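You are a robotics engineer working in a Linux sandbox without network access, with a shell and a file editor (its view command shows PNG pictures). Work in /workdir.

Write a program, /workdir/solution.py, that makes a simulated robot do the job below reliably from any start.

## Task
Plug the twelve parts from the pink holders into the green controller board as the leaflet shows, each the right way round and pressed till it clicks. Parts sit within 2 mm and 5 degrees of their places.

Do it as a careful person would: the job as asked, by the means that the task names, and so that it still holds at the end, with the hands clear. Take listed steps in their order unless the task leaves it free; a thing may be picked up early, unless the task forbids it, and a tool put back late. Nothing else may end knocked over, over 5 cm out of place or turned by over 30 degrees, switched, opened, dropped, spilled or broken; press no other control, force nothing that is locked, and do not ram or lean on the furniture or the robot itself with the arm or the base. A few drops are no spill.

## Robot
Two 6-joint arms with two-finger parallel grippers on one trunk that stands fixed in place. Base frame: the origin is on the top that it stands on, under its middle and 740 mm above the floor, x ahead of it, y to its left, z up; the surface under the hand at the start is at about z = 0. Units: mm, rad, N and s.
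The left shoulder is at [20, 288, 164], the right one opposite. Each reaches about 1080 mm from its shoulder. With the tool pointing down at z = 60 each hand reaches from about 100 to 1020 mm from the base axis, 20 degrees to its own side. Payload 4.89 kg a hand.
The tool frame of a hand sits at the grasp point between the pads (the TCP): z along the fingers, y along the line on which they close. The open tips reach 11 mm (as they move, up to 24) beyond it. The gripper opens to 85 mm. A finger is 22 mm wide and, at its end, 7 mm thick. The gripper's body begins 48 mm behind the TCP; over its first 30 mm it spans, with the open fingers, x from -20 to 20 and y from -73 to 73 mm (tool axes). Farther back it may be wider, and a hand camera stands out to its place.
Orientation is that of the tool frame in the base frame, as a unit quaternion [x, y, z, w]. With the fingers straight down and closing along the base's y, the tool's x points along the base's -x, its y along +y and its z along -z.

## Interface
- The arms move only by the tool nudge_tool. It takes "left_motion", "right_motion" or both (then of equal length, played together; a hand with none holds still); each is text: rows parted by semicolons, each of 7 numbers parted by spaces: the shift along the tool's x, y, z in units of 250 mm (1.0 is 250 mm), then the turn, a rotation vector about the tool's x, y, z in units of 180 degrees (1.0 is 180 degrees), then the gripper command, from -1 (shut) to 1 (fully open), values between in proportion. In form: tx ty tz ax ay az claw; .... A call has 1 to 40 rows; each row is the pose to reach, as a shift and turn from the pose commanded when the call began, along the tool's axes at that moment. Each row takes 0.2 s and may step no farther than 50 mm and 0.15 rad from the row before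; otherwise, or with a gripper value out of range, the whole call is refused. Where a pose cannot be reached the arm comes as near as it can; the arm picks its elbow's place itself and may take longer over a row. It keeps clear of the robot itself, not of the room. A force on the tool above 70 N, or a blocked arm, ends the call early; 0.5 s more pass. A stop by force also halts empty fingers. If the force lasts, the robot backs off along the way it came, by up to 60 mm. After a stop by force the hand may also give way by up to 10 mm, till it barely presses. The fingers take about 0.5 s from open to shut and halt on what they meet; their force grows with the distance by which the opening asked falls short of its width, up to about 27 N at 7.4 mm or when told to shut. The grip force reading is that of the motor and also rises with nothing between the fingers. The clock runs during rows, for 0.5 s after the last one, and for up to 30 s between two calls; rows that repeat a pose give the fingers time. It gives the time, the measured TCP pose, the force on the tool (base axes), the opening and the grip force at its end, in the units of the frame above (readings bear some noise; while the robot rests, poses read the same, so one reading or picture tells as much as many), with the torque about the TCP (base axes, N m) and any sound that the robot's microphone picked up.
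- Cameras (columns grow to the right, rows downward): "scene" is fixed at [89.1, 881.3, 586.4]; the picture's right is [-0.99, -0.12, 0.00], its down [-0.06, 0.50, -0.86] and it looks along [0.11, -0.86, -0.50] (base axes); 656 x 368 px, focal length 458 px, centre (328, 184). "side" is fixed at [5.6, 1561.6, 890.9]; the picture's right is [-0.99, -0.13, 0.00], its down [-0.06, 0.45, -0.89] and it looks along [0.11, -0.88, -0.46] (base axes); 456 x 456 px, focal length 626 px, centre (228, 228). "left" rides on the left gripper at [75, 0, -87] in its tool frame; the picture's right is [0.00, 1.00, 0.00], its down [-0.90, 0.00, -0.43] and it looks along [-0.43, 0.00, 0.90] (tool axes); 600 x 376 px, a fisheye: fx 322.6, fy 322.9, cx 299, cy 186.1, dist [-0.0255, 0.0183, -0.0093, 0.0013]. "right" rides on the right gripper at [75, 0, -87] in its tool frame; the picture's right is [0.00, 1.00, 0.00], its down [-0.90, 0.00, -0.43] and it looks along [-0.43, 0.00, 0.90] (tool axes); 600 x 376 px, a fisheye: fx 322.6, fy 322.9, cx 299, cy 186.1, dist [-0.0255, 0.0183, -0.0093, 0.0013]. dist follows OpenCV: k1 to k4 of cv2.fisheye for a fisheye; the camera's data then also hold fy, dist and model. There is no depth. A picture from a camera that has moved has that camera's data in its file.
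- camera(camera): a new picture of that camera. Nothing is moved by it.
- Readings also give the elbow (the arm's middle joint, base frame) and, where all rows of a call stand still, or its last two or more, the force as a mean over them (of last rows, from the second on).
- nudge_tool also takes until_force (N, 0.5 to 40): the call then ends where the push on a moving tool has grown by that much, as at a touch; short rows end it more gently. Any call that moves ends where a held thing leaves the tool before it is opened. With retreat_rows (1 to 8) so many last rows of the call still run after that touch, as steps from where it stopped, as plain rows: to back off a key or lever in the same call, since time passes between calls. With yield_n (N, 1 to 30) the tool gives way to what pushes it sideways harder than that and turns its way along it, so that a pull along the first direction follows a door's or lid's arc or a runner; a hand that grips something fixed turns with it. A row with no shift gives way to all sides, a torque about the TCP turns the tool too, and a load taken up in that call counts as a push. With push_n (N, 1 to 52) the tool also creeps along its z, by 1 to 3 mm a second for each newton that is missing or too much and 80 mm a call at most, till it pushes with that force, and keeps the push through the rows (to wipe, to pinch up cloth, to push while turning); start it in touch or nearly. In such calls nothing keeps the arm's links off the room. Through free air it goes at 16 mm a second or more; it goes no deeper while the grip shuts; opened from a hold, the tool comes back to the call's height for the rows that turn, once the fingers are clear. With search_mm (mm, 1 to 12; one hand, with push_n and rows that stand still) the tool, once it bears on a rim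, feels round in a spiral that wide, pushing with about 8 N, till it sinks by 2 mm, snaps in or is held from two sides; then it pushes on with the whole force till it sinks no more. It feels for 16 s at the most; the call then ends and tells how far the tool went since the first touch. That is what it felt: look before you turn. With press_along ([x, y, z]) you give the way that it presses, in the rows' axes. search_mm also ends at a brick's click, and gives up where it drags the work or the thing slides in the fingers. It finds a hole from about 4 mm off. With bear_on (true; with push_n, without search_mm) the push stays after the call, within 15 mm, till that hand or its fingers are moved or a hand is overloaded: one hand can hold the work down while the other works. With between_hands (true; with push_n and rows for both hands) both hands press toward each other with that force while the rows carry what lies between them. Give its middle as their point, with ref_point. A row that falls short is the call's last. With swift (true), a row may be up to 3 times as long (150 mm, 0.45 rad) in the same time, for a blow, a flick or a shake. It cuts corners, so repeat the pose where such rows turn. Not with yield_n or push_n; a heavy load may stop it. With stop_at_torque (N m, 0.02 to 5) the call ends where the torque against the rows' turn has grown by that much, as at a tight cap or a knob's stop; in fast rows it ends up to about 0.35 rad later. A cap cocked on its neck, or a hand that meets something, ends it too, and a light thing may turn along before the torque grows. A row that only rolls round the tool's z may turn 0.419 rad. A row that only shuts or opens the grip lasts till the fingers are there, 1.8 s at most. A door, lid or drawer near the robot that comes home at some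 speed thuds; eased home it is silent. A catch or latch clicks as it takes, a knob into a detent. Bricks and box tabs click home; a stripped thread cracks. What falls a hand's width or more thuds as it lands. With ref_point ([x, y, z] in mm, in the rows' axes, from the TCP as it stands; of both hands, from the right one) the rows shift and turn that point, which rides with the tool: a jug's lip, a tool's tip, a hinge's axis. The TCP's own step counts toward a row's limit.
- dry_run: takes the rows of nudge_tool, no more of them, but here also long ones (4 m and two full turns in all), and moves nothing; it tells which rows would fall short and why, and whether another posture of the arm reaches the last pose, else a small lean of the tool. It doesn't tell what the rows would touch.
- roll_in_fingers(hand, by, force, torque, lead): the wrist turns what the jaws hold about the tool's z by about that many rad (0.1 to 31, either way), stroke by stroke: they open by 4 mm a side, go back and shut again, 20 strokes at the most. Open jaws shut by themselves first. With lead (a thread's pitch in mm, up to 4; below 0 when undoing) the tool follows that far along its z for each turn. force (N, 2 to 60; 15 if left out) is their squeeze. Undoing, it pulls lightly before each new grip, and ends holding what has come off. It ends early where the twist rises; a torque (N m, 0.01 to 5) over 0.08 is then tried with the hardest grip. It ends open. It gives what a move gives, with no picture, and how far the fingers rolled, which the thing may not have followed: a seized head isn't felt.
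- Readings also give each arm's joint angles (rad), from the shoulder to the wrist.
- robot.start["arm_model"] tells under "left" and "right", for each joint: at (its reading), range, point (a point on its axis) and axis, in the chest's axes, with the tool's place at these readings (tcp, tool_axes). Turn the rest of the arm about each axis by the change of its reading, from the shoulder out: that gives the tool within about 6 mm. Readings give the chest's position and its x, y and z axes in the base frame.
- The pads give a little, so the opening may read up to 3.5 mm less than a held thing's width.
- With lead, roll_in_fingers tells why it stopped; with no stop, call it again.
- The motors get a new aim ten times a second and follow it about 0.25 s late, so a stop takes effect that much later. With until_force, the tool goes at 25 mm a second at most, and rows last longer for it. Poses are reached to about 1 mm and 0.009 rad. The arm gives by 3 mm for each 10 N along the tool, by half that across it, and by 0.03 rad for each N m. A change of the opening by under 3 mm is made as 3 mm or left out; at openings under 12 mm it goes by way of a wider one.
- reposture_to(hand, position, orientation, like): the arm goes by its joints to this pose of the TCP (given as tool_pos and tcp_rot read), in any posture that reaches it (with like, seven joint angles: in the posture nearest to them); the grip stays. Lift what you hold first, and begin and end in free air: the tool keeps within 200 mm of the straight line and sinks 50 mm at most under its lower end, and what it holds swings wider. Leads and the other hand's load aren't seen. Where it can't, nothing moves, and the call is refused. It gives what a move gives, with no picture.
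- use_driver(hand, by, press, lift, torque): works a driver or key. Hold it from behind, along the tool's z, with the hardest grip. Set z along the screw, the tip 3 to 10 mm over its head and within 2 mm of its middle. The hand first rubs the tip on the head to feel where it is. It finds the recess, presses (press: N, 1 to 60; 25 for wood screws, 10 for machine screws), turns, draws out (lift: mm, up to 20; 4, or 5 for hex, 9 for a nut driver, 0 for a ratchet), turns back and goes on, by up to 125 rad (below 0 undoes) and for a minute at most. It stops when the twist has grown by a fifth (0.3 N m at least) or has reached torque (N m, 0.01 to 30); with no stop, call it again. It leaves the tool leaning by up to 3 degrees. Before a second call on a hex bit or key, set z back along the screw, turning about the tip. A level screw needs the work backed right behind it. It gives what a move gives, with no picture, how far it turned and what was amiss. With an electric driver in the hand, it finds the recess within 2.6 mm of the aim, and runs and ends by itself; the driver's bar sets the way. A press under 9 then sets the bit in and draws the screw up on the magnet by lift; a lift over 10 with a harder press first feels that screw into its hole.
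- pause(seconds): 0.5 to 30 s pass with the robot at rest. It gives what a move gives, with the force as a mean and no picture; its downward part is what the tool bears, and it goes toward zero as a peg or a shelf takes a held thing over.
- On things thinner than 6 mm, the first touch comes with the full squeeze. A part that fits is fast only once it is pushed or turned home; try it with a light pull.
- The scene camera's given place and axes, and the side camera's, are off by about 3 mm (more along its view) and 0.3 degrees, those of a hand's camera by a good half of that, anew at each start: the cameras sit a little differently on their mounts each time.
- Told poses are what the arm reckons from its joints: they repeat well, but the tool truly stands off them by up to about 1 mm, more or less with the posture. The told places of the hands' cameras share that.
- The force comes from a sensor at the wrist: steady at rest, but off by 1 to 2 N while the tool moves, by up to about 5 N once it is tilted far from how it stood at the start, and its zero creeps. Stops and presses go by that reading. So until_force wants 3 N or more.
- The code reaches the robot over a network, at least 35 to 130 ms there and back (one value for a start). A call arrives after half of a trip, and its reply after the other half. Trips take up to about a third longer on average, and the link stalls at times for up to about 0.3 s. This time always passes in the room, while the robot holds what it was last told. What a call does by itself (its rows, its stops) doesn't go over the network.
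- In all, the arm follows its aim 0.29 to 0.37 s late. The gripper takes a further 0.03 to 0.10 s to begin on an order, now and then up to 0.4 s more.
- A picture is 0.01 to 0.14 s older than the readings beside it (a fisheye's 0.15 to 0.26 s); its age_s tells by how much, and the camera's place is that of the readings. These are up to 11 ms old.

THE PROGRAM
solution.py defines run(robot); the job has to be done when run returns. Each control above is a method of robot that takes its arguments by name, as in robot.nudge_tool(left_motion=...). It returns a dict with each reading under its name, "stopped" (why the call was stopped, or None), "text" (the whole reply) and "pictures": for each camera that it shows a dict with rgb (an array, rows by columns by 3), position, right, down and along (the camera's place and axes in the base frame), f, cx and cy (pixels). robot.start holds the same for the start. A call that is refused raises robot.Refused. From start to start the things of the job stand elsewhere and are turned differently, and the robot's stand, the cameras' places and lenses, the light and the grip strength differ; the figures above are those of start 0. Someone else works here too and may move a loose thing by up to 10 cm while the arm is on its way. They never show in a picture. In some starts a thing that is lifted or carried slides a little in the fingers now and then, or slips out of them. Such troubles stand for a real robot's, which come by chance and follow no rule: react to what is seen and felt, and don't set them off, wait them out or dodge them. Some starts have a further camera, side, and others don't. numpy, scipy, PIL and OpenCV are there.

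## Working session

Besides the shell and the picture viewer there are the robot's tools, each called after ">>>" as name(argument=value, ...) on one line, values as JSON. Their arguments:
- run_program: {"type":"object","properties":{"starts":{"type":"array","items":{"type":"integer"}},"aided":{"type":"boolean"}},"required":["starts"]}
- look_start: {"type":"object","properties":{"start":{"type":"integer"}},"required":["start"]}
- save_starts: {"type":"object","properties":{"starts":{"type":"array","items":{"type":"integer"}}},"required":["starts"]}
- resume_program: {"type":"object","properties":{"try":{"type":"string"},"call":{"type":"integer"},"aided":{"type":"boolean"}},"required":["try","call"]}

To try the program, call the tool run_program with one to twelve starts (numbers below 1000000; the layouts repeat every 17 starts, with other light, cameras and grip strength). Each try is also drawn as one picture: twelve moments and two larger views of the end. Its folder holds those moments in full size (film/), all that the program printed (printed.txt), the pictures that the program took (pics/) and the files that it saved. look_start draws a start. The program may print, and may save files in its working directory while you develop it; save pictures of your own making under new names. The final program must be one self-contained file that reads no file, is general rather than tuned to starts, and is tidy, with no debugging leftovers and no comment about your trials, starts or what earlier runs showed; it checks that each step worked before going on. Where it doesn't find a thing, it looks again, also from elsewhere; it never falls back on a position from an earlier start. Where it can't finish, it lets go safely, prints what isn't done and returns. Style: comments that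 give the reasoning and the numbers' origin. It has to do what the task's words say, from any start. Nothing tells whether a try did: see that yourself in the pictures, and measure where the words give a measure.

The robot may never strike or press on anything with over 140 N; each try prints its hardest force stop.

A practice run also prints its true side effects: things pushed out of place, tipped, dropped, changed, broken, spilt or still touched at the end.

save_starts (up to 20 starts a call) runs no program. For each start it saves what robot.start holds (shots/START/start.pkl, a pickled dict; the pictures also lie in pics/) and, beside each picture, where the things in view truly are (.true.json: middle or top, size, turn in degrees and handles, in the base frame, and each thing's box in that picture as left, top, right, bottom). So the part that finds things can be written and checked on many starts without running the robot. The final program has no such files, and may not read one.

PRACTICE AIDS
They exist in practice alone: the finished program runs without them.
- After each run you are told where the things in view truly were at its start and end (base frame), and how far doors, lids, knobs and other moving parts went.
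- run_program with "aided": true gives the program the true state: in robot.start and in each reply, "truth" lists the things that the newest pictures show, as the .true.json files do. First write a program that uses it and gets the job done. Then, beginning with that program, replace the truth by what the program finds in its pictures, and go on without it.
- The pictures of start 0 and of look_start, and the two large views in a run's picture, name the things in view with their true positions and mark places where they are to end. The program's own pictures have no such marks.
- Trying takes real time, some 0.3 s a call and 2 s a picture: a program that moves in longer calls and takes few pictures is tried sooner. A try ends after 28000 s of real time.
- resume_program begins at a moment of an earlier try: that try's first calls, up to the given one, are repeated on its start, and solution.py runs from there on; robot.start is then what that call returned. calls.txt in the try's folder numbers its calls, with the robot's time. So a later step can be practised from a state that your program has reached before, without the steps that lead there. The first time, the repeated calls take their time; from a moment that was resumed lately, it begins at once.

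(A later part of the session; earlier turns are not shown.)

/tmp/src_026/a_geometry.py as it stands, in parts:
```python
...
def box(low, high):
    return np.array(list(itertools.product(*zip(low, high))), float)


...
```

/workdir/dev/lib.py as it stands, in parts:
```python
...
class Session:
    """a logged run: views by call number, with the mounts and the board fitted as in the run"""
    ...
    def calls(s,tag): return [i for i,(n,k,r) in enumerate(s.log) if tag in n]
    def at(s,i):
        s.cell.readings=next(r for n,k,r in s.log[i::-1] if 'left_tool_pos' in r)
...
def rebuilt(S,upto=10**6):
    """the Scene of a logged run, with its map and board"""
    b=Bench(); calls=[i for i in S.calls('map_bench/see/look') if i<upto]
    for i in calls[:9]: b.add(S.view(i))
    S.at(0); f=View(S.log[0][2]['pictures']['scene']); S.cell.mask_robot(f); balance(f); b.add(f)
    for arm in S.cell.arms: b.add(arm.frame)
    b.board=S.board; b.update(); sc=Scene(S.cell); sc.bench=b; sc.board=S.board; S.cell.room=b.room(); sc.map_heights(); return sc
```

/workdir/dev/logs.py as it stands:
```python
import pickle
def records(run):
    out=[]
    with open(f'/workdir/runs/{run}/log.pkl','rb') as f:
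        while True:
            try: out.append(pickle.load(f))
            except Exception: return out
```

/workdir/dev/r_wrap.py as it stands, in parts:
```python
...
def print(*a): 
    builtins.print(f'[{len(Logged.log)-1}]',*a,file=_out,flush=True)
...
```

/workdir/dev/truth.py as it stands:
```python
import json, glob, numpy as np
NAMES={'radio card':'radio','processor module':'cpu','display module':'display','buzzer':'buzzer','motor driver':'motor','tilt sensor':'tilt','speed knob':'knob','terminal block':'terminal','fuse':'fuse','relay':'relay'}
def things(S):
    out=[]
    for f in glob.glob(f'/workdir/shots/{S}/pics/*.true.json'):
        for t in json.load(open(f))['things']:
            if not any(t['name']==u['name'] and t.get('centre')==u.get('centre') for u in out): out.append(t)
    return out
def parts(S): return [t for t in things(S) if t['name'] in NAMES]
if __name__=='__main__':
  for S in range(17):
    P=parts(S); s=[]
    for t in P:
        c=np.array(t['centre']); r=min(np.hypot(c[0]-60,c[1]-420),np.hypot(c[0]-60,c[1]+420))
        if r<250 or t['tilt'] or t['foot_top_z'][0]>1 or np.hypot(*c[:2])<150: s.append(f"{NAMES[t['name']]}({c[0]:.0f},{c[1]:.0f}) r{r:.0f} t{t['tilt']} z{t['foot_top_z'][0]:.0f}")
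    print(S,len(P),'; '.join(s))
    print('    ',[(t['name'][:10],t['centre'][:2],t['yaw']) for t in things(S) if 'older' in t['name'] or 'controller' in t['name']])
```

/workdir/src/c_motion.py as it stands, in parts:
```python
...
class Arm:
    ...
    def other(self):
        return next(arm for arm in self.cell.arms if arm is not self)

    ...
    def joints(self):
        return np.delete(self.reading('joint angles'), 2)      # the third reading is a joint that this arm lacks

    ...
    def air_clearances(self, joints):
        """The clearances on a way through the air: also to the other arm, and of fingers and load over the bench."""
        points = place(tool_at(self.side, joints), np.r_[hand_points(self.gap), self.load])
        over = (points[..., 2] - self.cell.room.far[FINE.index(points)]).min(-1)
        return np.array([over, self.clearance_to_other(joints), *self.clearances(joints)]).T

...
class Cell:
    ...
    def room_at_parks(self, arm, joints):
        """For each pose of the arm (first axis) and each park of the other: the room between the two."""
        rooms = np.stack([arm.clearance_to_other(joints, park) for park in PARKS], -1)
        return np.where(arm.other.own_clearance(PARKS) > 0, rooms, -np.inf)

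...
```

>>> run_program(starts=[114,116,306,302,353,111])

```text
start 114: the program ran to its end; ended at 1016 s after 438 calls; force stops 0; side effects: none; picture: runs/031_start114/film.png
truly, at the start (base frame, mm): radio card middle [143.0, 290.0, 10.0], turned -122.0 degrees; processor module middle [392.0, 361.0, 8.0], turned -158.0 degrees; display module middle [179.0, -70.0, 10.0], turned -176.0 degrees; buzzer middle [194.0, -2.0, 12.0], turned -73.0 degrees; motor driver middle [382.0, 195.0, 12.0], turned 3.0 degrees; tilt sensor middle [171.0, 374.0, 8.0], turned 90.0 degrees; speed knob middle [285.0, -201.0, 19.0], turned -175.0 degrees; motor driver middle [428.0, -215.0, 12.0], turned -126.0 degrees; terminal block middle [427.0, 109.0, 11.0], turned 41.0 degrees; fuse middle [201.0, 92.0, 5.0], turned -34.0 degrees; relay middle [275.0, -282.0, 24.0], turned 179.0 degrees; terminal block middle [146.0, -264.0, 11.0], turned 139.0 degrees; controller leaflet middle [586.0, 83.0, 133.0], turned -85.0 degrees; omni wheel leaflet middle [604.0, 720.0, 133.0], turned -90.0 degrees; roller middle [378.0, 480.0, 22.0], turned 0.0 degrees; roller middle [378.0, 540.0, 22.0], turned 0.0 degrees
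truly, at the end (base frame, mm): radio card middle [363.0, 97.0, 23.0], turned -90.0 degrees; processor module middle [363.0, 39.0, 22.0], turned -90.0 degrees; display module middle [363.0, -19.0, 24.0], turned -90.0 degrees; buzzer middle [363.0, -77.0, 24.0], turned -89.0 degrees; motor driver middle [313.0, 97.0, 26.0], turned -90.0 degrees; tilt sensor middle [313.0, 39.0, 22.0], turned -90.0 degrees; speed knob middle [313.0, -19.0, 29.0], turned -90.0 degrees; motor driver middle [313.0, -77.0, 26.0], turned -90.0 degrees; terminal block middle [263.0, 97.0, 24.0], turned -90.0 degrees; fuse middle [263.0, 39.0, 27.0], turned -90.0 degrees; relay middle [263.0, -19.0, 28.0], turned -90.0 degrees; terminal block middle [263.0, -77.0, 24.0], turned -90.0 degrees

start 116: the program ran to its end; ended at 1170 s after 491 calls; force stops 0; side effects: none; picture: runs/031_start116/film.png
truly, at the start (base frame, mm): radio card middle [214.0, -68.0, 10.0], turned 0.0 degrees; processor module middle [74.0, 231.0, 8.0], turned 164.0 degrees; display module middle [123.0, -131.0, 10.0], turned 27.0 degrees; buzzer middle [195.0, -284.0, 10.0], turned -117.0 degrees; motor driver middle [335.0, -233.0, 15.0], turned 146.0 degrees; tilt sensor middle [417.0, 72.0, 8.0], turned 37.0 degrees; speed knob middle [241.0, -374.0, 19.0], turned 13.0 degrees; motor driver middle [231.0, -484.0, 12.0], turned 121.0 degrees; terminal block middle [436.0, -17.0, 11.0], turned 174.0 degrees; fuse middle [389.0, 237.0, 13.0], turned -125.0 degrees; relay middle [392.0, -322.0, 14.0], turned -78.0 degrees; terminal block middle [163.0, 48.0, 11.0], turned -1.0 degrees; controller leaflet middle [570.0, -167.0, 133.0], turned -89.0 degrees; module holder middle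 [295.0, 160.0, 8.0], turned -90.0 degrees; module holder middle [295.0, -340.0, 8.0], turned -90.0 degrees
truly, at the end (base frame, mm): radio card middle [363.0, -3.0, 23.0], turned -90.0 degrees; processor module middle [363.0, -61.0, 22.0], turned -90.0 degrees; display module middle [363.0, -119.0, 24.0], turned -90.0 degrees; buzzer middle [363.0, -177.0, 24.0], turned -89.0 degrees; motor driver middle [313.0, -3.0, 26.0], turned -89.0 degrees; tilt sensor middle [313.0, -61.0, 22.0], turned -90.0 degrees; speed knob middle [313.0, -119.0, 29.0], turned -90.0 degrees; motor driver middle [313.0, -177.0, 26.0], turned -90.0 degrees; terminal block middle [263.0, -177.0, 24.0], turned -90.0 degrees; fuse middle [263.0, -61.0, 27.0], turned 90.0 degrees; relay middle [263.0, -119.0, 28.0], turned -90.0 degrees; terminal block middle [263.0, -3.0, 24.0], turned -90.0 degrees

start 306: the program ran to its end; ended at 997 s after 412 calls; force stops 0; side effects: none; picture: runs/031_start306/film.png
truly, at the start (base frame, mm): radio card middle [94.0, 92.0, 10.0], turned 60.0 degrees; processor module middle [334.0, 376.0, 8.0], turned -174.0 degrees; display module middle [209.0, -319.0, 20.0], turned 59.0 degrees; buzzer middle [215.0, -405.0, 10.0], turned -5.0 degrees; motor driver middle [269.0, 373.0, 11.0], turned -63.0 degrees; tilt sensor middle [54.0, 240.0, 8.0], turned -51.0 degrees; speed knob middle [375.0, -39.0, 9.0], turned 118.0 degrees; motor driver middle [195.0, -134.0, 12.0], turned 77.0 degrees; terminal block middle [145.0, 23.0, 11.0], turned 123.0 degrees; fuse middle [369.0, 156.0, 13.0], turned -177.0 degrees; relay middle [130.0, -201.0, 24.0], turned -113.0 degrees; terminal block middle [368.0, 48.0, 11.0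], turned 24.0 degrees; controller leaflet middle [525.0, 47.0, 133.0], turned -96.0 degrees
truly, at the end (base frame, mm): radio card middle [313.0, 97.0, 23.0], turned -89.0 degrees; processor module middle [313.0, 39.0, 22.0], turned -89.0 degrees; display module middle [313.0, -19.0, 24.0], turned -89.0 degrees; buzzer middle [313.0, -77.0, 24.0], turned -92.0 degrees; motor driver middle [263.0, -77.0, 26.0], turned -90.0 degrees; tilt sensor middle [263.0, 39.0, 22.0], turned -90.0 degrees; speed knob middle [263.0, -19.0, 29.0], turned -90.0 degrees; motor driver middle [263.0, 97.0, 26.0], turned -90.0 degrees; terminal block middle [213.0, 97.0, 24.0], turned -90.0 degrees; fuse middle [213.0, 39.0, 27.0], turned -90.0 degrees; relay middle [213.0, -19.0, 28.0], turned -90.0 degrees; terminal block middle [213.0, -77.0, 24.0], turned -90.0 degrees

start 302: the program ran to its end; ended at 985 s after 436 calls; force stops 0; side effects: none; picture: runs/031_start302/film.png
truly, at the start (base frame, mm): radio card middle [375.0, 289.0, 10.0], turned -86.0 degrees; processor module middle [304.0, 339.0, 8.0], turned 172.0 degrees; display module middle [247.0, -351.0, 20.0], turned 77.0 degrees; buzzer middle [264.0, -437.0, 10.0], turned 19.0 degrees; motor driver middle [248.0, 352.0, 12.0], turned -40.0 degrees; tilt sensor middle [130.0, 104.0, 8.0], turned 49.0 degrees; speed knob middle [90.0, -229.0, 9.0], turned 33.0 degrees; motor driver middle [364.0, -241.0, 12.0], turned -178.0 degrees; terminal block middle [71.0, 129.0, 11.0], turned -117.0 degrees; fuse middle [377.0, 143.0, 13.0], turned -119.0 degrees; relay middle [151.0, -174.0, 14.0], turned 61.0 degrees; terminal block middle [379.0, -317.0, 11.0], turned 27.0 degrees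; controller leaflet middle [538.0, 31.0, 133.0], turned -100.0 degrees; module holder middle [245.0, -290.0, 8.0], turned -90.0 degrees
truly, at the end (base frame, mm): radio card middle [313.0, 47.0, 23.0], turned -90.0 degrees; processor module middle [313.0, -11.0, 22.0], turned -90.0 degrees; display module middle [313.0, -69.0, 24.0], turned -89.0 degrees; buzzer middle [313.0, -127.0, 24.0], turned -91.0 degrees; motor driver middle [263.0, -127.0, 26.0], turned -90.0 degrees; tilt sensor middle [263.0, -11.0, 22.0], turned -90.0 degrees; speed knob middle [263.0, -69.0, 29.0], turned -90.0 degrees; motor driver middle [263.0, 47.0, 26.0], turned -90.0 degrees; terminal block middle [213.0, 47.0, 24.0], turned -90.0 degrees; fuse middle [213.0, -11.0, 27.0], turned -90.0 degrees; relay middle [213.0, -69.0, 28.0], turned -90.0 degrees; terminal block middle [213.0, -127.0, 24.0], turned -90.0 degrees

start 353: the program ran to its end; ended at 805 s after 341 calls; force stops 0; side effects: none; picture: runs/031_start353/film.png
truly, at the start (base frame, mm): radio card middle [375.0, 289.0, 10.0], turned -86.0 degrees; processor module middle [304.0, 339.0, 8.0], turned 172.0 degrees; display module middle [247.0, -351.0, 20.0], turned 77.0 degrees; buzzer middle [264.0, -437.0, 10.0], turned 19.0 degrees; motor driver middle [248.0, 352.0, 12.0], turned -40.0 degrees; tilt sensor middle [130.0, 104.0, 8.0], turned 49.0 degrees; speed knob middle [90.0, -229.0, 9.0], turned 33.0 degrees; motor driver middle [364.0, -241.0, 12.0], turned -178.0 degrees; terminal block middle [71.0, 129.0, 11.0], turned -117.0 degrees; fuse middle [377.0, 143.0, 13.0], turned -119.0 degrees; relay middle [151.0, -174.0, 14.0], turned 61.0 degrees; terminal block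 middle [379.0, -317.0, 11.0], turned 27.0 degrees; controller leaflet middle [538.0, 31.0, 133.0], turned -100.0 degrees; module holder middle [245.0, -290.0, 8.0], turned -90.0 degrees
truly, at the end (base frame, mm): radio card middle [313.0, 47.0, 23.0], turned -90.0 degrees; processor module middle [313.0, -11.0, 22.0], turned -90.0 degrees; display module middle [313.0, -69.0, 24.0], turned -90.0 degrees; buzzer middle [313.0, -127.0, 24.0], turned -92.0 degrees; motor driver middle [263.0, -127.0, 26.0], turned -90.0 degrees; tilt sensor middle [263.0, -11.0, 22.0], turned -90.0 degrees; speed knob middle [263.0, -69.0, 29.0], turned -91.0 degrees; motor driver middle [263.0, 47.0, 26.0], turned -90.0 degrees; terminal block middle [213.0, 47.0, 24.0], turned -90.0 degrees; fuse middle [213.0, -11.0, 27.0], turned 90.0 degrees; relay middle [213.0, -69.0, 28.0], turned -90.0 degrees; terminal block middle [213.0, -127.0, 24.0], turned -90.0 degrees

start 111: the program ran to its end; ended at 821 s after 355 calls; force stops 0; side effects: none; picture: runs/031_start111/film.png
truly, at the start (base frame, mm): radio card middle [301.0, 103.0, 13.0], turned -161.0 degrees; processor module middle [463.0, 266.0, 8.0], turned -107.0 degrees; display module middle [266.0, -457.0, 10.0], turned 79.0 degrees; buzzer middle [143.0, -130.0, 10.0], turned -96.0 degrees; motor driver middle [131.0, 18.0, 12.0], turned -107.0 degrees; tilt sensor middle [210.0, 102.0, 8.0], turned 91.0 degrees; speed knob middle [330.0, -187.0, 9.0], turned -170.0 degrees; motor driver middle [358.0, -251.0, 12.0], turned -36.0 degrees; terminal block middle [355.0, 129.0, 11.0], turned 87.0 degrees; fuse middle [63.0, 195.0, 13.0], turned 64.0 degrees; relay middle [71.0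, -302.0, 14.0], turned 138.0 degrees; terminal block middle [115.0, -71.0, 11.0], turned 79.0 degrees; controller leaflet middle [523.0, -6.0, 133.0], turned -100.0 degrees; module holder middle [245.0, -290.0, 8.0], turned -90.0 degrees; roller middle [328.0, 430.0, 22.0], turned 0.0 degrees; omni wheel leaflet middle [554.0, 670.0, 133.0], turned -90.0 degrees
truly, at the end (base frame, mm): radio card middle [313.0, 47.0, 23.0], turned -90.0 degrees; processor module middle [313.0, -11.0, 22.0], turned -90.0 degrees; display module middle [313.0, -69.0, 24.0], turned -89.0 degrees; buzzer middle [313.0, -127.0, 24.0], turned -90.0 degrees; motor driver middle [263.0, 47.0, 26.0], turned -89.0 degrees; tilt sensor middle [263.0, -11.0, 22.0], turned -90.0 degrees; speed knob middle [263.0, -69.0, 29.0], turned -92.0 degrees; motor driver middle [263.0, -127.0, 26.0], turned -89.0 degrees; terminal block middle [213.0, -127.0, 24.0], turned -90.0 degrees; fuse middle [213.0, -11.0, 27.0], turned -90.0 degrees; relay middle [213.0, -69.0, 28.0], turned -89.0 degrees; terminal block middle [213.0, 47.0, 24.0], turned -90.0 degrees
```

```bash
cd /workdir; grep -E "TROUBLE|shove|SKEW|RENAMED|see:|real |HEARD|inspect.* 0\.[0-3]" runs/031_*/out.txt | cut -c1-170; python dev/t_carry.py 031 2>/dev/null | tail -22
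```

```text
runs/031_start111/out.txt:[352]    inspect radio n3 0.65 [0.25 0.25 0.59 0.   0.   0.02]
runs/031_start111/out.txt:[352]    inspect display n3 0.57 [ 0.88  0.4  -0.75  0.    0.    0.35]
runs/031_start111/out.txt:[352]    inspect buzzer n1 0.54 [ 1.04 -0.36  0.1   0.    0.   -9.64]
runs/031_start111/out.txt:[352]    inspect motor n2 0.58 [ 0.38 -0.72  0.53  0.    0.    0.97]
runs/031_start111/out.txt:[352]    inspect relay n3 0.80 [ 0.92 -0.87  0.52  0.    0.    0.1 ]
runs/031_start111/out.txt:[352]    inspect terminal n1 0.54 [ 0.17 -2.02 -1.18  0.    0.   -1.02]
runs/031_start111/out.txt:[355] real 976 cpu 66 MB 438
runs/031_start114/out.txt:[436]    inspect display n3 0.68 [-0.43  0.06  0.27  0.    0.    0.47]
runs/031_start114/out.txt:[436]    inspect buzzer n2 0.60 [ 0.38 -0.4  -1.1   0.    0.   -3.01]
runs/031_start114/out.txt:[436]    inspect tilt n3 0.73 [-0.26  0.01  0.29  0.    0.   -0.13]
runs/031_start114/out.txt:[436]    inspect knob n3 0.79 [-0.58 -0.11  0.04  0.    0.   -2.03]
runs/031_start114/out.txt:[436]    inspect motor n3 0.60 [-0.31  0.06  0.51  0.    0.    0.59]
runs/031_start114/out.txt:[436]    inspect motor n3 0.65 [-0.87  0.1   0.9   0.    0.    0.04]
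runs/031_start114/out.txt:[436]    inspect fuse n3 0.63 [-0.64  0.23  0.03  0.    0.   -0.28]
runs/031_start114/out.txt:[436]    inspect relay n3 0.72 [-0.96  0.46  0.17  0.    0.   -0.13]
runs/031_start114/out.txt:[436]    inspect terminal n3 0.62 [-0.5   0.17  0.08  0.    0.    0.19]
runs/031_start114/out.txt:[436]    inspect terminal n3 0.50 [-1.09  0.21 -0.07  0.    0.    0.46]
runs/031_start114/out.txt:[438] real 1186 cpu 84 MB 453
runs/031_start116/out.txt:[293] TROUBLE the right hand has lost its load
runs/031_start116/out.txt:[339] TROUBLE the left hand has lost its load
runs/031_start116/out.txt:[489]    inspect radio n2 0.69 [ 0.29 -0.34  0.22  0.    0.   -0.69]
runs/031_start116/out.txt:[489]    inspect display n3 0.61 [-0.1  -0.84 -0.03  0.    0.    0.06]
runs/031_start116/out.txt:[489]    inspect buzzer n3 0.60 [ 0.01 -0.1  -0.05  0.    0.    2.11]
runs/031_start116/out.txt:[489]    inspect tilt n3 0.95 [-0.12 -0.16  0.13  0.    0.   -1.24]
runs/031_start116/out.txt:[489]    inspect knob n3 0.84 [ 0.09 -0.39  0.31  0.    0.   -0.81]
runs/031_start116/out.txt:[489]    inspect motor n2 0.46 [ 0.27 -0.36  0.78  0.    0.   -0.46]
runs/031_start116/out.txt:[489]    inspect motor n3 0.73 [ 0.12 -0.04  0.81  0.    0.    1.23]
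runs/031_start116/out.txt:[489]    inspect relay n3 0.87 [-0.12  0.53  0.04  0.    0.   -0.11]
runs/031_start116/out.txt:[491] real 1285 cpu 90 MB 440
runs/031_start302/out.txt:[96] TROUBLE the left hand has lost its load
runs/031_start302/out.txt:[121] TROUBLE the right hand has lost its load
runs/031_start302/out.txt:[133]    see: the right hand stopped 4 mm short (None)
runs/031_start302/out.txt:[269]    see: the right hand stopped 307 mm short (None)
runs/031_start302/out.txt:[270]    see: the right hand stopped 316 mm short (None)
runs/031_start302/out.txt:[331] TROUBLE the left hand has lost its load
runs/031_start302/out.txt:[377] TROUBLE the left hand has lost its load
runs/031_start302/out.txt:[434]    inspect radio n3 0.70 [ 0.13 -0.32  0.92  0.    0.    0.66]
runs/031_start302/out.txt:[434]    inspect cpu n3 0.86 [-0.11 -0.11  0.61  0.    0.    0.06]
runs/031_start302/out.txt:[434]    inspect buzzer n2 0.56 [-0.14 -0.45  0.22  0.    0.   -0.9 ]
runs/031_start302/out.txt:[434]    inspect tilt n3 0.92 [ 0.03 -0.21  0.84  0.    0.   -1.15]
runs/031_start302/out.txt:[434]    inspect motor n2 0.41 [-0.99  0.75  0.1   0.    0.   -0.97]
runs/031_start302/out.txt:[434]    inspect fuse n3 0.58 [-0.63  0.1   0.83  0.    0.   -0.85]
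runs/031_start302/out.txt:[434]    inspect relay n3 0.73 [-0.81  0.06  0.55  0.    0.   -0.05]
runs/031_start302/out.txt:[434]    inspect terminal n1 0.70 [-1.09  0.09  0.08  0.    0.    0.17]
runs/031_start302/out.txt:[434]    inspect terminal n3 0.49 [-0.49 -0.06  0.06  0.    0.   -0.11]
runs/031_start302/out.txt:[436] real 1161 cpu 85 MB 431
runs/031_start306/out.txt:[302] TROUBLE the left hand has lost its load
runs/031_start306/out.txt:[410]    inspect radio n3 0.80 [-0.22  0.24 -0.25  0.    0.    0.53]
runs/031_start306/out.txt:[410]    inspect cpu n3 0.89 [-0.29  0.4   0.15  0.    0.    0.9 ]
runs/031_start306/out.txt:[410]    inspect display n3 0.67 [-0.59  0.05 -0.11  0.    0.   -0.74]
runs/031_start306/out.txt:[410]    inspect buzzer n3 0.68 [-0.84  0.23 -0.3   0.    0.   -3.2 ]
runs/031_start306/out.txt:[410]    inspect tilt n3 0.76 [-0.35  0.35 -0.01  0.    0.   -0.56]
runs/031_start306/out.txt:[410]    inspect knob n3 0.84 [-0.51  0.38 -0.13  0.    0.   -0.23]
runs/031_start306/out.txt:[410]    inspect motor n3 0.64 [-0.31  0.29  0.06  0.    0.    0.12]
runs/031_start306/out.txt:[410]    inspect motor n2 0.64 [-0.63  0.46  0.47  0.    0.    0.36]
runs/031_start306/out.txt:[410]    inspect fuse n3 0.70 [-0.41  0.56 -0.3   0.    0.    0.12]
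runs/031_start306/out.txt:[410]    inspect terminal n3 0.60 [-0.45  0.39 -0.42  0.    0.    0.52]
runs/031_start306/out.txt:[410]    inspect terminal n1 0.54 [-1.36  0.06 -1.03  0.    0.   -0.42]
runs/031_start306/out.txt:[412] real 1099 cpu 78 MB 418
runs/031_start353/out.txt:[70] TROUBLE the cpu has moved
runs/031_start353/out.txt:[339]    inspect radio n3 0.70 [ 0.17  0.09  0.54  0.    0.   -0.42]
runs/031_start353/out.txt:[339]    inspect tilt n3 0.70 [-0.2   0.1  -0.32  0.    0.    0.47]
runs/031_start353/out.txt:[339]    inspect knob n3 0.75 [-0.02  0.12 -0.52  0.    0.   -0.29]
runs/031_start353/out.txt:[339]    inspect motor n3 0.45 [-0.14  0.56  0.63  0.    0.    0.03]
runs/031_start353/out.txt:[339]    inspect motor n3 0.71 [ 0.45  0.32 -0.23  0.    0.   -0.64]
runs/031_start353/out.txt:[339]    inspect fuse n3 0.59 [ 0.09 -0.02  0.73  0.    0.    0.46]
runs/031_start353/out.txt:[339]    inspect relay n3 0.72 [ 0.02  0.29 -0.22  0.    0.   -0.66]
runs/031_start353/out.txt:[339]    inspect terminal n3 0.61 [-0.12  0.17  0.62  0.    0.    0.65]
runs/031_start353/out.txt:[339]    inspect terminal n3 0.50 [-0.03  0.3  -0.86  0.    0.    1.28]
runs/031_start353/out.txt:[341] real 958 cpu 68 MB 438
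plug 1 0
[nan nan nan nan nan nan nan nan]
plug 0 94
[[   1.    2.   72.  176.   53.    0.   46.    1.]
 [ 116.  119.   89.  222.  101.   64.   65.    3.]
 [ 251.  258.   93.  364.  232.  107.  116.    8.]
 [ 333.  379.  100.  450.  269.  124.  156.   11.]
 [ 461.  487.  103.  477.  314.  164.  171.   13.]
 [ 591.  691.  110.  498.  441.  175.  180.   14.]
 [ 745. 1251.  617.  646.  489.  184.  214.   22.]]
[[ 114.   59.    0.  668.  675.  617.  367.  210.  124.  124.   12.]
 [ 116.  161.    0.   23. 1251.  537.  646.  489.    0.  160.   22.]]
```

View /workdir/runs/031_start114/film.png

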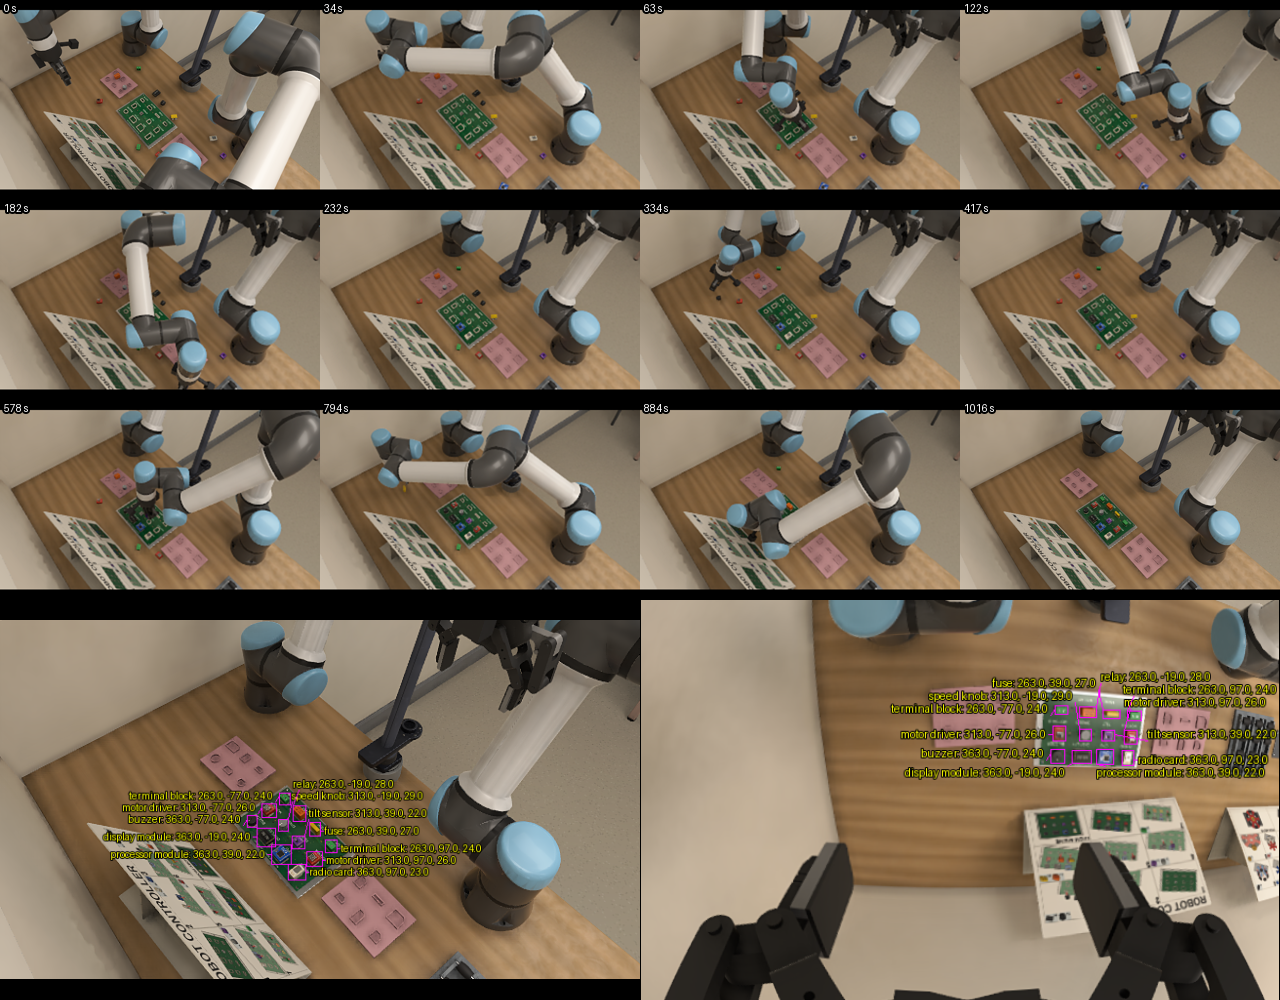

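```bash
cd /workdir; cat dev/t_calls.py dev/t_short.py; python dev/t_calls.py 031_start302 264 274 | cut -c1-260; python dev/t_calls.py 031_start116 155 168| cut -c1-260; grep -E "^\[(14[0-9]|15[0-9]|16[0-9])\]" runs/031_start116/out.txt | cut -c1-200; python dev/t_calls.py 031_start114 48 62| cut -c1-260
```

```text
from lib import *
from logs import records
log=records(sys.argv[1])
for i in range(int(sys.argv[2]),int(sys.argv[3])+1):
    n,k,r=log[i]
    if 'left_tool_pos' not in r or n.startswith('camera'): print(i,n); continue
    side='left' if 'left_motion' in k else 'right'
    T=pose(Rotation.from_quat(r[side+'_tcp_rot']).as_matrix(),r[side+'_tool_pos'])
    print(i,n[11:],side,len(k.get(side+'_motion','').split(';')),T[:3,3],'z',T[:3,2],'x',T[:3,0],'gap',r[side+'_finger_gap'],'F',r[side+'_force'],'q',np.delete(r[side+'_joint angles'],2),(r['stopped'] or '')[:40],r.get('heard') or '')
from lib import *
for run in sys.argv[1:]:
    calls=sorted({int(m[1]) for l in open(f'runs/{run}/out.txt') for m in [re.match(r'\[(\d+)\]\s+(recover from|see|recover again):.* short',l)] if m})
    S=Session(run); sc=rebuilt(S)
    for i in calls:
        S.at(i); arm=next(a for a in S.cell.arms if a.name+'_motion' in S.log[i][1])
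        b=arm_balls(arm.side,arm.joints); o=arm_balls(-arm.side,arm.other.joints)
        d=length(b[:,None]-o)-KEEP_RADII[:,None]-KEEP_RADII; a,c=np.unravel_index(d.argmin(),d.shape)
        p=length(b[:,None]-POLE_BALLS[:,:3])-KEEP_RADII[:,None]-POLE_BALLS[:,3]-6; pa,pc=np.unravel_index(p.argmin(),p.shape)
        print(run,i,S.log[i][0][-28:],arm.name,'over other own pole wrist room',arm.air_clearances(arm.joints[None]).round()[0],'pair',a,BALL_LINKS[a],c,BALL_LINKS[c],'pole',pa,BALL_LINKS[pa],pc,arm.joints,arm.other.joints)
264 work_on/work/plug/push_down left 5 [263.3  47.   45.3] z [-0.02  0.01 -1.  ] x [-0.   -1.   -0.01] gap 28.1 F [-0.1, -1.3, 0.3] q [0.75 0.12 2.31 2.41 1.57 2.32] stopped in row 5 (left hand): it sank an snap
265 work/plug/let_go/set_opening left 3 [263.3  47.   45.3] z [-0.02  0.01 -1.  ] x [-0.   -1.   -0.01] gap 34.8 F [-0.4, -0.6, 0.2] q [0.75 0.12 2.31 2.41 1.57 2.32]  
266 plug/let_go/reach/slide left 6 [263.9  47.1  90.5] z [-0.02  0.01 -1.  ] x [-0.   -1.   -0.01] gap 34.8 F [0.3, -0.4, -0.9] q [0.75 0.02 2.25 2.26 1.57 2.31]  
267 examine/see/make_way/go_joints left 18 [211.2 285.7 616.9] z [ 0. -0. -1.] x [-1. -0. -0.] gap 34.8 F [0.3, -0.5, -0.7] q [ 0.   -0.45  1.1   0.65  1.57  0.  ]  
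268 examine/see/go/go_joints right 16 [ 84.7 154.9 417.2] z [-0.1  -0.23 -0.97] x [-0.92 -0.34  0.18] gap 85.3 F [-0.9, 0.2, -0.3] q [1.28 0.35 0.93 1.02 1.54 0.91]  
269 examine/see/go/go_joints right 16 [137.4 232.9 313.1] z [-0.09 -0.15 -0.98] x [-0.99 -0.1   0.1 ] gap 85.3 F [-0.7, 0.6, -0.9] q [1.24 0.47 1.03 1.33 1.54 1.13]  
270 examine/see/go/go_joints right 9 [137.3 232.7 313.4] z [-0.09 -0.15 -0.98] x [-0.99 -0.09  0.1 ] gap 85.3 F [-0.9, 0.4, -0.8] q [1.24 0.47 1.03 1.33 1.54 1.13]  
271 examine/see/make_way/go_joints left 7 [160.7 159.9 688.9] z [-0. -0. -1.] x [-0.76  0.64 -0.  ] gap 34.8 F [0.2, -0.3, -0.6] q [ 0.7  -0.1   0.6   0.5   1.57 -0.  ]  
272 examine/see/go/go_joints right 14 [246.9 288.3  54.4] z [-0.01  0.   -1.  ] x [-0.01  1.    0.  ] gap 85.3 F [-0.3, -0.2, -0.2] q [1.13 0.71 1.37 2.08 1.57 2.69]  
273 camera:work_on/part_for/examine/see/look
274 examine/see/go/go_joints right 21 [305.5 306.8  56.9] z [ 0.23  0.13 -0.96] x [-0.84 -0.48 -0.26] gap 85.3 F [-0.2, -0.4, 0.1] q [1.12 0.73 1.42 2.37 1.72 0.58]  
155 pick/come_over/go/go_joints left 17 [510.1 213.2  74.4] z [-0.46  0.22 -0.86] x [ 0.72 -0.47 -0.5 ] gap 45.1 F [0.0, 1.2, 0.8] q [0.21 0.46 1.69 1.62 1.69 2.83]  
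156 camera:fill_socket/work_on/work/pick/last_look/look
157 work/pick/reach/slide left 2 [508.5 214.4  57.7] z [-0.47  0.22 -0.85] x [ 0.72 -0.47 -0.52] gap 34.4 F [-0.3, 1.0, 1.2] q [0.21 0.48 1.7  1.65 1.69 2.82]  
158 work_on/work/pick/slide left 3 [507.4 213.   29.2] z [-0.46  0.22 -0.86] x [ 0.72 -0.47 -0.5 ] gap 34.4 F [-0.1, 1.0, 1.1] q [0.22 0.52 1.74 1.73 1.69 2.83]  
159 work_on/work/pick/set_opening left 3 [507.4 213.   29.2] z [-0.46  0.22 -0.86] x [ 0.72 -0.47 -0.5 ] gap 23.7 F [-0.1, 1.1, 1.2] q [0.22 0.52 1.74 1.73 1.69 2.83]  
160 pick/lift/reach/slide left 6 [507.2 212.5  74.6] z [-0.46  0.22 -0.86] x [ 0.72 -0.47 -0.5 ] gap 23.7 F [0.1, 1.0, -0.3] q [0.22 0.45 1.7  1.62 1.68 2.83]  
161 carry/come_over/go/go_joints left 22 [546.9 213.6  90.8] z [-0.06  0.49 -0.87] x [-0.72 -0.62 -0.31] gap 23.7 F [0.2, 1.3, 0.1] q [0.35 0.41 1.79 1.94 2.03 1.19]  
162 carry/come_over/go/go_joints left 22 [549.8  80.2 240.6] z [ 0.77 -0.04 -0.63] x [-0.54  0.48 -0.69] gap 23.7 F [2.9, -0.7, -0.7] q [ 0.52  0.16  2.15  3.14  1.93 -0.15]  
163 carry/come_over/go/go_joints left 22 [642.4  16.3 393.2] z [ 0.91  0.07 -0.4 ] x [-0.18  0.96 -0.24] gap 23.7 F [4.1, -1.1, -0.4] q [ 0.62  0.32  1.69  3.06  2.2  -0.99]  
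164 carry/come_over/go/go_joints left 22 [489.  201.1  70.5] z [ 0.43  0.75 -0.5 ] x [0.25 0.43 0.87] gap 23.7 F [3.0, 1.6, 0.8] q [ 0.63  0.47  2.11  2.4   2.61 -1.36]  
165 work/set_down/carry/slide left 3 [488.2 200.7  44.3] z [ 0.44  0.75 -0.5 ] x [0.26 0.43 0.87] gap 23.7 F [2.9, 1.6, 0.9] q [ 0.63  0.53  2.13  2.48  2.61 -1.37]  
166 camera:fill_socket/work_on/work/set_down/carry/look
167 work_on/work/set_down/slide left 2 [488.2 198.6  37.9] z [ 0.43  0.75 -0.5 ] x [0.24 0.44 0.87] gap 23.7 F [2.3, 1.8, 0.8] q [ 0.63  0.55  2.12  2.48  2.61 -1.35]  
168 work_on/work/set_down/slide left 10 [489.  198.7  26.3] z [ 0.43  0.75 -0.49] x [0.24 0.43 0.87] gap 23.7 F [2.5, 2.1, 1.4] q [ 0.63  0.58  2.12  2.5   2.62 -1.35] stopped in row 10 (left hand): the force 
[140]    set down [ 0.1  0.  -1.8] [ 0.5 -2.3  0.9]
[147]    examine buzzer n2 [495.4 218.2  10.3] yaw -122 z -0.02 c 0.40 lead 0.21
[150]    examine buzzer n3 [495.1 218.   11. ] yaw 60 z -0.01 c 0.45 lead 0.18
[150]    move left cost 9.8 plugs False width 24.0 play 5.0 lean 60 tilt 31 goal tilt 60 [498. 216.   0.]
[156]    hover 0.55 [ 0.35  0.68 -0.91 -0.11  0.05 -0.  ]
[158]    down [-0.09 -0.14 -0.61  0.    0.01  0.  ] None
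[159]    gap 23.7 of 24.0 force [-0.1  1.1  1.2] 32.4
[166]    held 0.37 slid 5.7 [-7.3  -0.1   5.23] [-0.  -0.2 -0. ]
[168]    set down [ 0.5 -0.6 -6.7] [2.5 2.1 1.4]
48 pick/come_over/make_way/go_joints left 2 [161.5 159.8 689.2] z [ 0.  0. -1.] x [-0.76  0.65 -0.  ] gap 85.2 F [0.2, 0.9, -1.2] q [ 0.7  -0.1   0.6   0.5   1.57  0.  ]  
49 pick/come_over/go/go_joints right 13 [390.3  75.4 368. ] z [-0.04  0.07 -1.  ] x [-0.04 -1.   -0.07] gap 45.3 F [-0.2, -1.3, 0.5] q [ 0.72  0.19  1.31  1.52  1.49 -0.81]  
50 pick/come_over/go/go_joints right 12 [145.5 288.   79.8] z [-0.12  0.07 -0.99] x [ 0.84 -0.52 -0.14] gap 45.3 F [-0.9, -0.7, -0.1] q [ 1.22  0.62  1.47  2.12  1.44 -1.37]  
51 camera:fill_socket/work_on/work/pick/last_look/look
52 work/pick/reach/slide right 2 [146.7 287.6  63.8] z [-0.12  0.07 -0.99] x [ 0.84 -0.52 -0.14] gap 30.1 F [-0.6, -0.1, 0.5] q [ 1.21  0.64  1.49  2.15  1.44 -1.37]  
53 work_on/work/pick/slide right 3 [146.5 287.4  33.8] z [-0.12  0.07 -0.99] x [ 0.84 -0.52 -0.14] gap 30.1 F [-1.2, -0.4, 1.2] q [ 1.21  0.67  1.51  2.21  1.44 -1.37]  
54 work_on/work/pick/set_opening right 3 [146.6 287.3  33.8] z [-0.12  0.08 -0.99] x [ 0.84 -0.52 -0.15] gap 20.1 F [-1.6, -0.8, 1.0] q [ 1.21  0.67  1.51  2.22  1.43 -1.37]  
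55 pick/lift/reach/slide right 6 [146.4 287.4  78.8] z [-0.12  0.08 -0.99] x [ 0.84 -0.52 -0.15] gap 20.1 F [-0.8, -0.5, 0.0] q [ 1.21  0.61  1.48  2.13  1.43 -1.37]  
56 carry/come_over/make_way/go_joints right 21 [179.2   2.5 364.4] z [-0.03  0.06 -1.  ] x [-0.28 -0.96 -0.05] gap 20.1 F [-0.3, 0.0, -0.4] q [ 0.95 -0.21  1.72  1.55  1.51 -0.34]  
57 carry/come_over/make_way/go_joints right 21 [ 210.5 -286.   617. ] z [-0. -0. -1.] x [-1.  0.  0.] gap 20.1 F [0.2, -0.2, 0.8] q [ 0.   -0.45  1.1   0.64  1.57  0.  ]  
58 carry/come_over/make_way/go_joints left 7 [212.4 285.2 616.8] z [-0.01 -0.   -1.  ] x [-1.    0.    0.01] gap 85.2 F [0.8, -0.3, 0.0] q [ 0.   -0.45  1.1   0.64  1.57  0.  ]  
59 carry/come_over/go/go_joints right 16 [ 264.4 -158.6  456.5] z [-0.04  0.02 -1.  ] x [-0.5  -0.86 -0.  ] gap 20.1 F [-0.1, -0.4, 1.0] q [ 0.46 -0.39  1.58  1.18  1.53 -0.58]  
60 carry/come_over/go/go_joints right 16 [314.5 -31.1 282.3] z [-0.09  0.03 -1.  ] x [ 0.49 -0.87 -0.07] gap 20.1 F [-1.0, -0.1, 0.0] q [ 0.66 -0.08  1.8   1.66  1.49 -1.44]  
61 carry/come_over/go/go_joints right 16 [366.6  96.5  91.3] z [-0.14 -0.   -0.99] x [ 0.99 -0.   -0.14] gap 20.1 F [-0.7, -0.5, 0.2] q [ 0.77  0.42  1.72  2.04  1.48 -2.38]  
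62 work/plug/carry/slide right 3 [367.3  96.4  67.6] z [-0.14 -0.   -0.99] x [ 0.99 -0.   -0.14] gap 20.1 F [-0.1, 0.5, 1.0] q [ 0.77  0.45  1.74  2.09  1.48 -2.38]  
```

```bash
cd /workdir; python dev/t_short.py 031_start302; cat > dev/t_x.py <<'EOF'
from lib import *
for run,a,b,name in (('031_start114',55,61,'right'),('025_start108',None,203,None)):
    S=Session(run); sc=rebuilt(S)
    if a is None:
        a=max(i for i in S.calls('pick/lift') if i<201); b=max(i for i in S.calls('carry/come_over/go/go_joints') if i<206); name=[k for k in S.log[b][1]][0][:-7]
    arm=next(x for x in S.cell.arms if x.name==name); S.at(b); g=arm.joints; S.at(a)
    print(run,arm.other.joints,S.cell.room_at_parks(arm,g[None]),S.cell.room_at_parks(arm,arm.joints[None]))
S=Session('031_start116'); sc=rebuilt(S); arm=S.cell.arms[0]; S.at(164); g=arm.joints; S.at(160); arm.load=box((-10,-10,5),(10,10,30))
print(arm.air_clearances(np.linspace(arm.joints,g,12)).round())
EOF
python dev/t_x.py
```

```text
031_start302 133 ool:examine/see/go/go_joints right over other own pole wrist room [ 10. 370.  78. 159. 322.  52.] pair 21 3 53 8 pole 8 1 6 [-0.13  0.22  2.16  2.38  1.57 -0.13] [ 0.01 -0.45  1.1   0.65  1.57  0.01]
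031_start302 269 ool:examine/see/go/go_joints right over other own pole wrist room [261.   3.  80.  58. 538.  52.] pair 41 7 53 8 pole 21 3 21 [1.24 0.47 1.03 1.33 1.54 1.13] [ 0.   -0.45  1.1   0.65  1.57  0.  ]
031_start302 270 ool:examine/see/go/go_joints right over other own pole wrist room [262.   2.  80.  59. 537.  52.] pair 41 7 53 8 pole 21 3 21 [1.24 0.47 1.03 1.33 1.54 1.13] [ 0.   -0.45  1.1   0.65  1.57  0.  ]
031_start114 [ 0.7  -0.1   0.6   0.5   1.57  0.  ] [[221.2  197.63 207.57 156.01 198.31]] [[ -49.35   19.02   19.02 -101.01  -35.74]]
025_start108 [1.49 0.   0.5  0.5  1.57 0.  ] [[309.48 333.13 266.59 291.82 519.94]] [[-62.06  14.76  44.63 -40.37  44.63]]
[[ 10. 325.  71. 158. 457.  52.]
 [ -2. 320.  65. 158. 450.  37.]
 [-12. 315.  60. 159. 443.  24.]
 [-19. 310.  54. 160. 436.  16.]
 [-23. 306.  48. 162. 428.  14.]
 [-25. 302.  43. 164. 419.  21.]
 [-24. 298.  37. 166. 410.  27.]
 [-24. 295.  32. 167. 400.  32.]
 [-20. 292.   7. 169. 390.  40.]
 [-12. 290. -17. 166. 379.  42.]
 [  0. 288. -17. 158. 368.  51.]
 [ 14. 284.   5. 149. 357.  52.]]
```

```bash
cd /workdir; python dev/t_calls.py 031_start114 38 49| cut -c1-230; sed -n 1,22p runs/031_start114/out.txt | cut -c1-200;  python dev/t_calls.py 025_start108 188 203| cut -c1-230; grep -n "def make_way" -A18 solution.py
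```

```text
38 examine/see/go/go_joints left 16 [166.3 248.4  53.7] z [-0.13  0.22 -0.97] x [-0.49  0.83  0.26] gap 85.2 F [0.7, 0.1, 0.1] q [ 0.49 -0.44  2.67  2.    1.71 -0.54]  
39 camera:work_on/part_for/examine/see/look
40 examine/see/go/go_joints left 13 [190.  296.3  88.7] z [-0.06  0.38 -0.93] x [-0.93 -0.36 -0.09] gap 85.2 F [0.6, 0.1, 0.3] q [ 0.44 -0.54  2.63  1.87  1.89  0.86]  
41 examine/see/go/go_joints left 12 [204.5 333.9  68.4] z [ 0.    0.5  -0.87] x [-0.01 -0.87 -0.5 ] gap 85.2 F [0.6, 0.7, 0.6] q [ 0.4  -0.47  2.71  2.02  2.05  2.02]  
42 camera:work_on/part_for/examine/see/look
43 examine/see/go/go_joints left 9 [185.7 223.9  72.7] z [ 0.43  0.26 -0.87] x [-0.75 -0.43 -0.5 ] gap 85.2 F [0.3, 1.1, -0.6] q [ 0.94 -0.35  2.74  2.44  2.09  1.46]  
44 camera:work_on/part_for/examine/see/look
45 work_on/work/pick/set_opening right 3 [ 215.2 -286.   617.3] z [-0. -0. -1.] x [-1. -0.  0.] gap 45.3 F [0.3, 0.5, -0.9] q [ 0.   -0.44  1.1   0.65  1.57  0.  ]  
46 pick/come_over/make_way/go_joints left 19 [157.5 158.7 688.2] z [ 0.01 -0.   -1.  ] x [-0.76  0.65 -0.01] gap 85.2 F [0.1, 0.0, -0.8] q [ 0.71 -0.11  0.61  0.51  1.57  0.01]  
47 pick/come_over/make_way/go_joints right 2 [ 212.3 -286.1  616.3] z [-0. -0. -1.] x [-1. -0.  0.] gap 45.3 F [0.4, 0.6, 0.0] q [ 0.   -0.45  1.1   0.65  1.57  0.  ]  
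48 pick/come_over/make_way/go_joints left 2 [161.5 159.8 689.2] z [ 0.  0. -1.] x [-0.76  0.65 -0.  ] gap 85.2 F [0.2, 0.9, -1.2] q [ 0.7  -0.1   0.6   0.5   1.57  0.  ]  
49 pick/come_over/go/go_joints right 13 [390.3  75.4 368. ] z [-0.04  0.07 -1.  ] x [-0.04 -1.   -0.07] gap 45.3 F [-0.2, -1.3, 0.5] q [ 0.72  0.19  1.31  1.52  1.49 -0.81]  
[36] board 0.56 [310.75   9.77  -0.14] 6 [-0.13 -0.35 -1.84 -0.    0.    0.  ] [-0.96  1.17  0.57 -0.   -0.    0.  ]
[36]    found relay [ 275. -283.   24.] 0.49 cpu [393. 360.   8.] 0.48 display [180. -70.  10.] 0.47 knob [ 285. -201.   19.] 0.47 fuse [202.  92.   4.] 0.44 motor [ 429. -215.   12.] 0.43 terminal [4
[36] ('radio', -87, 53) 66.6
[42]    examine radio n2 [143.6 289.8   9.5] yaw -122 z 1.00 c 0.45 lead 0.08
[44]    examine radio n3 [143.5 289.9   9.5] yaw -122 z 1.00 c 0.50 lead 0.13
[44]    move right cost 3.5 plugs True width 20.0 play 5.0 lean 8 tilt 8 goal tilt 8 [364.  97.  13.]
[51]    hover 0.51 [ 0.5   0.74  0.    0.    0.   -0.25]
[53]    down [-0.05  0.02  0.03  0.    0.   -0.  ] None
[54]    gap 20.1 of 20.0 force [-1.6 -0.8  1. ] 35.8
[63]    held 0.33 slid 0.0 [-0.42  1.07  0.  ] [0.  0.4 0. ]
[63]    board 0.57 [ 0.44  0.11 -0.    0.    0.   -0.  ]
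[64]    aim [-0.14 -0.41  8.69]
[65]    push [-0.24 -0.31  0.09] [-0.5 -0.8  0.9] snap [[-0.3, -0.2, -0.8]]  it sank and bears again, or is held from two sides; the com
[67] ('cpu', -29, 53) 163.2
[72]    examine cpu n2 [393.5 359.9   9. ] yaw -158 z 1.00 c 0.74 lead 0.59
[72]    move right cost 2.1 plugs True width 34.0 play 5.0 lean 0 tilt 0 goal tilt 0 [364.  39.  13.]
[76]    hover 0.77 [-0.82 -0.21  0.   -0.   -0.   -0.17]
[78]    down [-0.25  0.5   0.4   0.   -0.   -0.01] None
[79]    gap 34.1 of 34.0 force [-0.6  0.5  1. ] 35.9
[84]    held 0.67 slid 0.0 [-0.67  0.02  0.  ] [0.  0.5 0. ]
[84]    board 0.65 [-0.2   0.63 -0.    0.    0.    0.  ]
[85]    aim [0.76 0.31 9.34]
188 pick/come_over/make_way/go_joints left 21 [-57.6 122.7 689.2] z [ 0.01 -0.   -1.  ] x [-0.07  1.   -0.  ] gap 85.3 F [0.3, 0.4, 0.3] q [ 1.52 -0.    0.51  0.51  1.58  0.02]  
189 pick/come_over/make_way/go_joints right 2 [ 212.5 -285.8  617. ] z [-0. -0. -1.] x [-1. -0.  0.] gap 45.2 F [0.0, 0.8, 0.2] q [ 0.   -0.45  1.1   0.65  1.57 -0.  ]  
190 pick/come_over/make_way/go_joints left 2 [-53.5 123.5 691.2] z [-0.01 -0.   -1.  ] x [-0.08  1.    0.  ] gap 85.3 F [-0.4, 0.0, 0.1] q [1.5  0.   0.5  0.5  1.57 0.  ]  
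191 pick/come_over/go/go_joints right 12 [361.1  41.3 350.5] z [-0. -0. -1.] x [-0.98 -0.21  0.  ] gap 45.2 F [-0.4, 0.6, 0.4] q [0.75 0.1  1.45 1.55 1.57 0.53]  
192 pick/come_over/go/go_joints right 11 [119.4 209.2  77.4] z [ 0.  0. -1.] x [-0.93 -0.37 -0.  ] gap 45.2 F [-0.1, 0.5, 0.7] q [1.26 0.47 1.7  2.18 1.57 0.89]  
193 camera:fill_socket/work_on/work/pick/last_look/look
194 work/pick/reach/slide right 2 [119.4 207.6  62.5] z [ 0.  0. -1.] x [-0.93 -0.37 -0.  ] gap 32.0 F [0.4, 0.5, 0.1] q [1.26 0.49 1.72 2.22 1.57 0.89]  
195 work_on/work/pick/slide right 3 [118.9 208.3  32.2] z [-0. -0. -1.] x [-0.93 -0.37  0.  ] gap 32.0 F [0.1, 0.3, 0.5] q [1.26 0.54 1.74 2.27 1.57 0.89]  
196 work_on/work/pick/set_opening right 3 [118.9 208.3  32.2] z [-0. -0. -1.] x [-0.93 -0.38  0.  ] gap 22.1 F [-0.1, -0.3, 1.1] q [1.26 0.54 1.74 2.27 1.57 0.88]  
197 pick/lift/reach/slide right 6 [118.7 207.9  77.8] z [-0. -0. -1.] x [-0.93 -0.38  0.  ] gap 22.1 F [0.6, 0.7, -0.3] q [1.26 0.47 1.7  2.17 1.57 0.88]  
198 carry/come_over/make_way/go_joints right 18 [372.2   3.7 384.9] z [ 0. -0. -1.] x [-0.98 -0.2   0.  ] gap 22.1 F [0.2, 0.6, 0.5] q [0.68 0.04 1.43 1.47 1.57 0.47]  
199 carry/come_over/make_way/go_joints right 18 [ 214.  -285.4  616.6] z [-0.01 -0.   -1.  ] x [-1.    0.    0.01] gap 22.1 F [0.4, 0.4, 0.0] q [ 0.01 -0.44  1.09  0.65  1.57  0.01]  
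200 carry/come_over/make_way/go_joints left 13 [213.  285.1 617.8] z [ 0.01 -0.   -1.  ] x [-1.    0.   -0.01] gap 85.3 F [0.0, -0.4, 0.3] q [ 0.01 -0.45  1.1   0.66  1.57  0.  ]  
201 carry/come_over/go/go_joints right 12 [ 373.  -280.2  362. ] z [ 0.  0. -1.] x [-1.  0.  0.] gap 22.1 F [0.4, 0.8, -0.4] q [ 0.02 -0.42  1.86  1.44  1.57  0.02]  
202 carry/come_over/go/go_joints right 12 [ 313.7 -278.4   90.6] z [ 0. -0. -1.] x [-1. -0. -0.] gap 22.1 F [0.4, 0.4, 0.1] q [ 0.03 -0.4   2.57  2.18  1.57  0.03]  
203 work/plug/carry/slide right 3 [ 312.9 -277.8   65.8] z [ 0. -0. -1.] x [-1. -0. -0.] gap 22.1 F [0.5, 0.4, 0.7] q [ 0.03 -0.33  2.62  2.29  1.57  0.04]  
596:    def make_way(self, arm, joints):
597-        """Parks the other arm so that this one can take all these joint angles."""
598-        rooms, other = self.room_at_parks(arm, joints).min(0), arm.other
599-        if not rooms.max() > 0:      # NaN stands for a pose out of reach
600-            raise Trouble(f'no room for the {arm.name} arm')
601-        parks = PARKS[rooms >= min(rooms.max(), 25)]
602-        if np.abs(other.joints - parks).max(1).min() < 0.1:
603-            return
604-        try:
605-            if other.clearance_to_other(parks[:1])[0] < 0:
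606-                raise Trouble('the park is taken')
607-            other.go_joints(parks[0])
608-        except Trouble:
609-            arm.go_joints(PARKS[0])
610-            other.go_joints(parks[0])
611-
612-
613-# ---------------------------------------------------------------- the bench as a whole
614-
```

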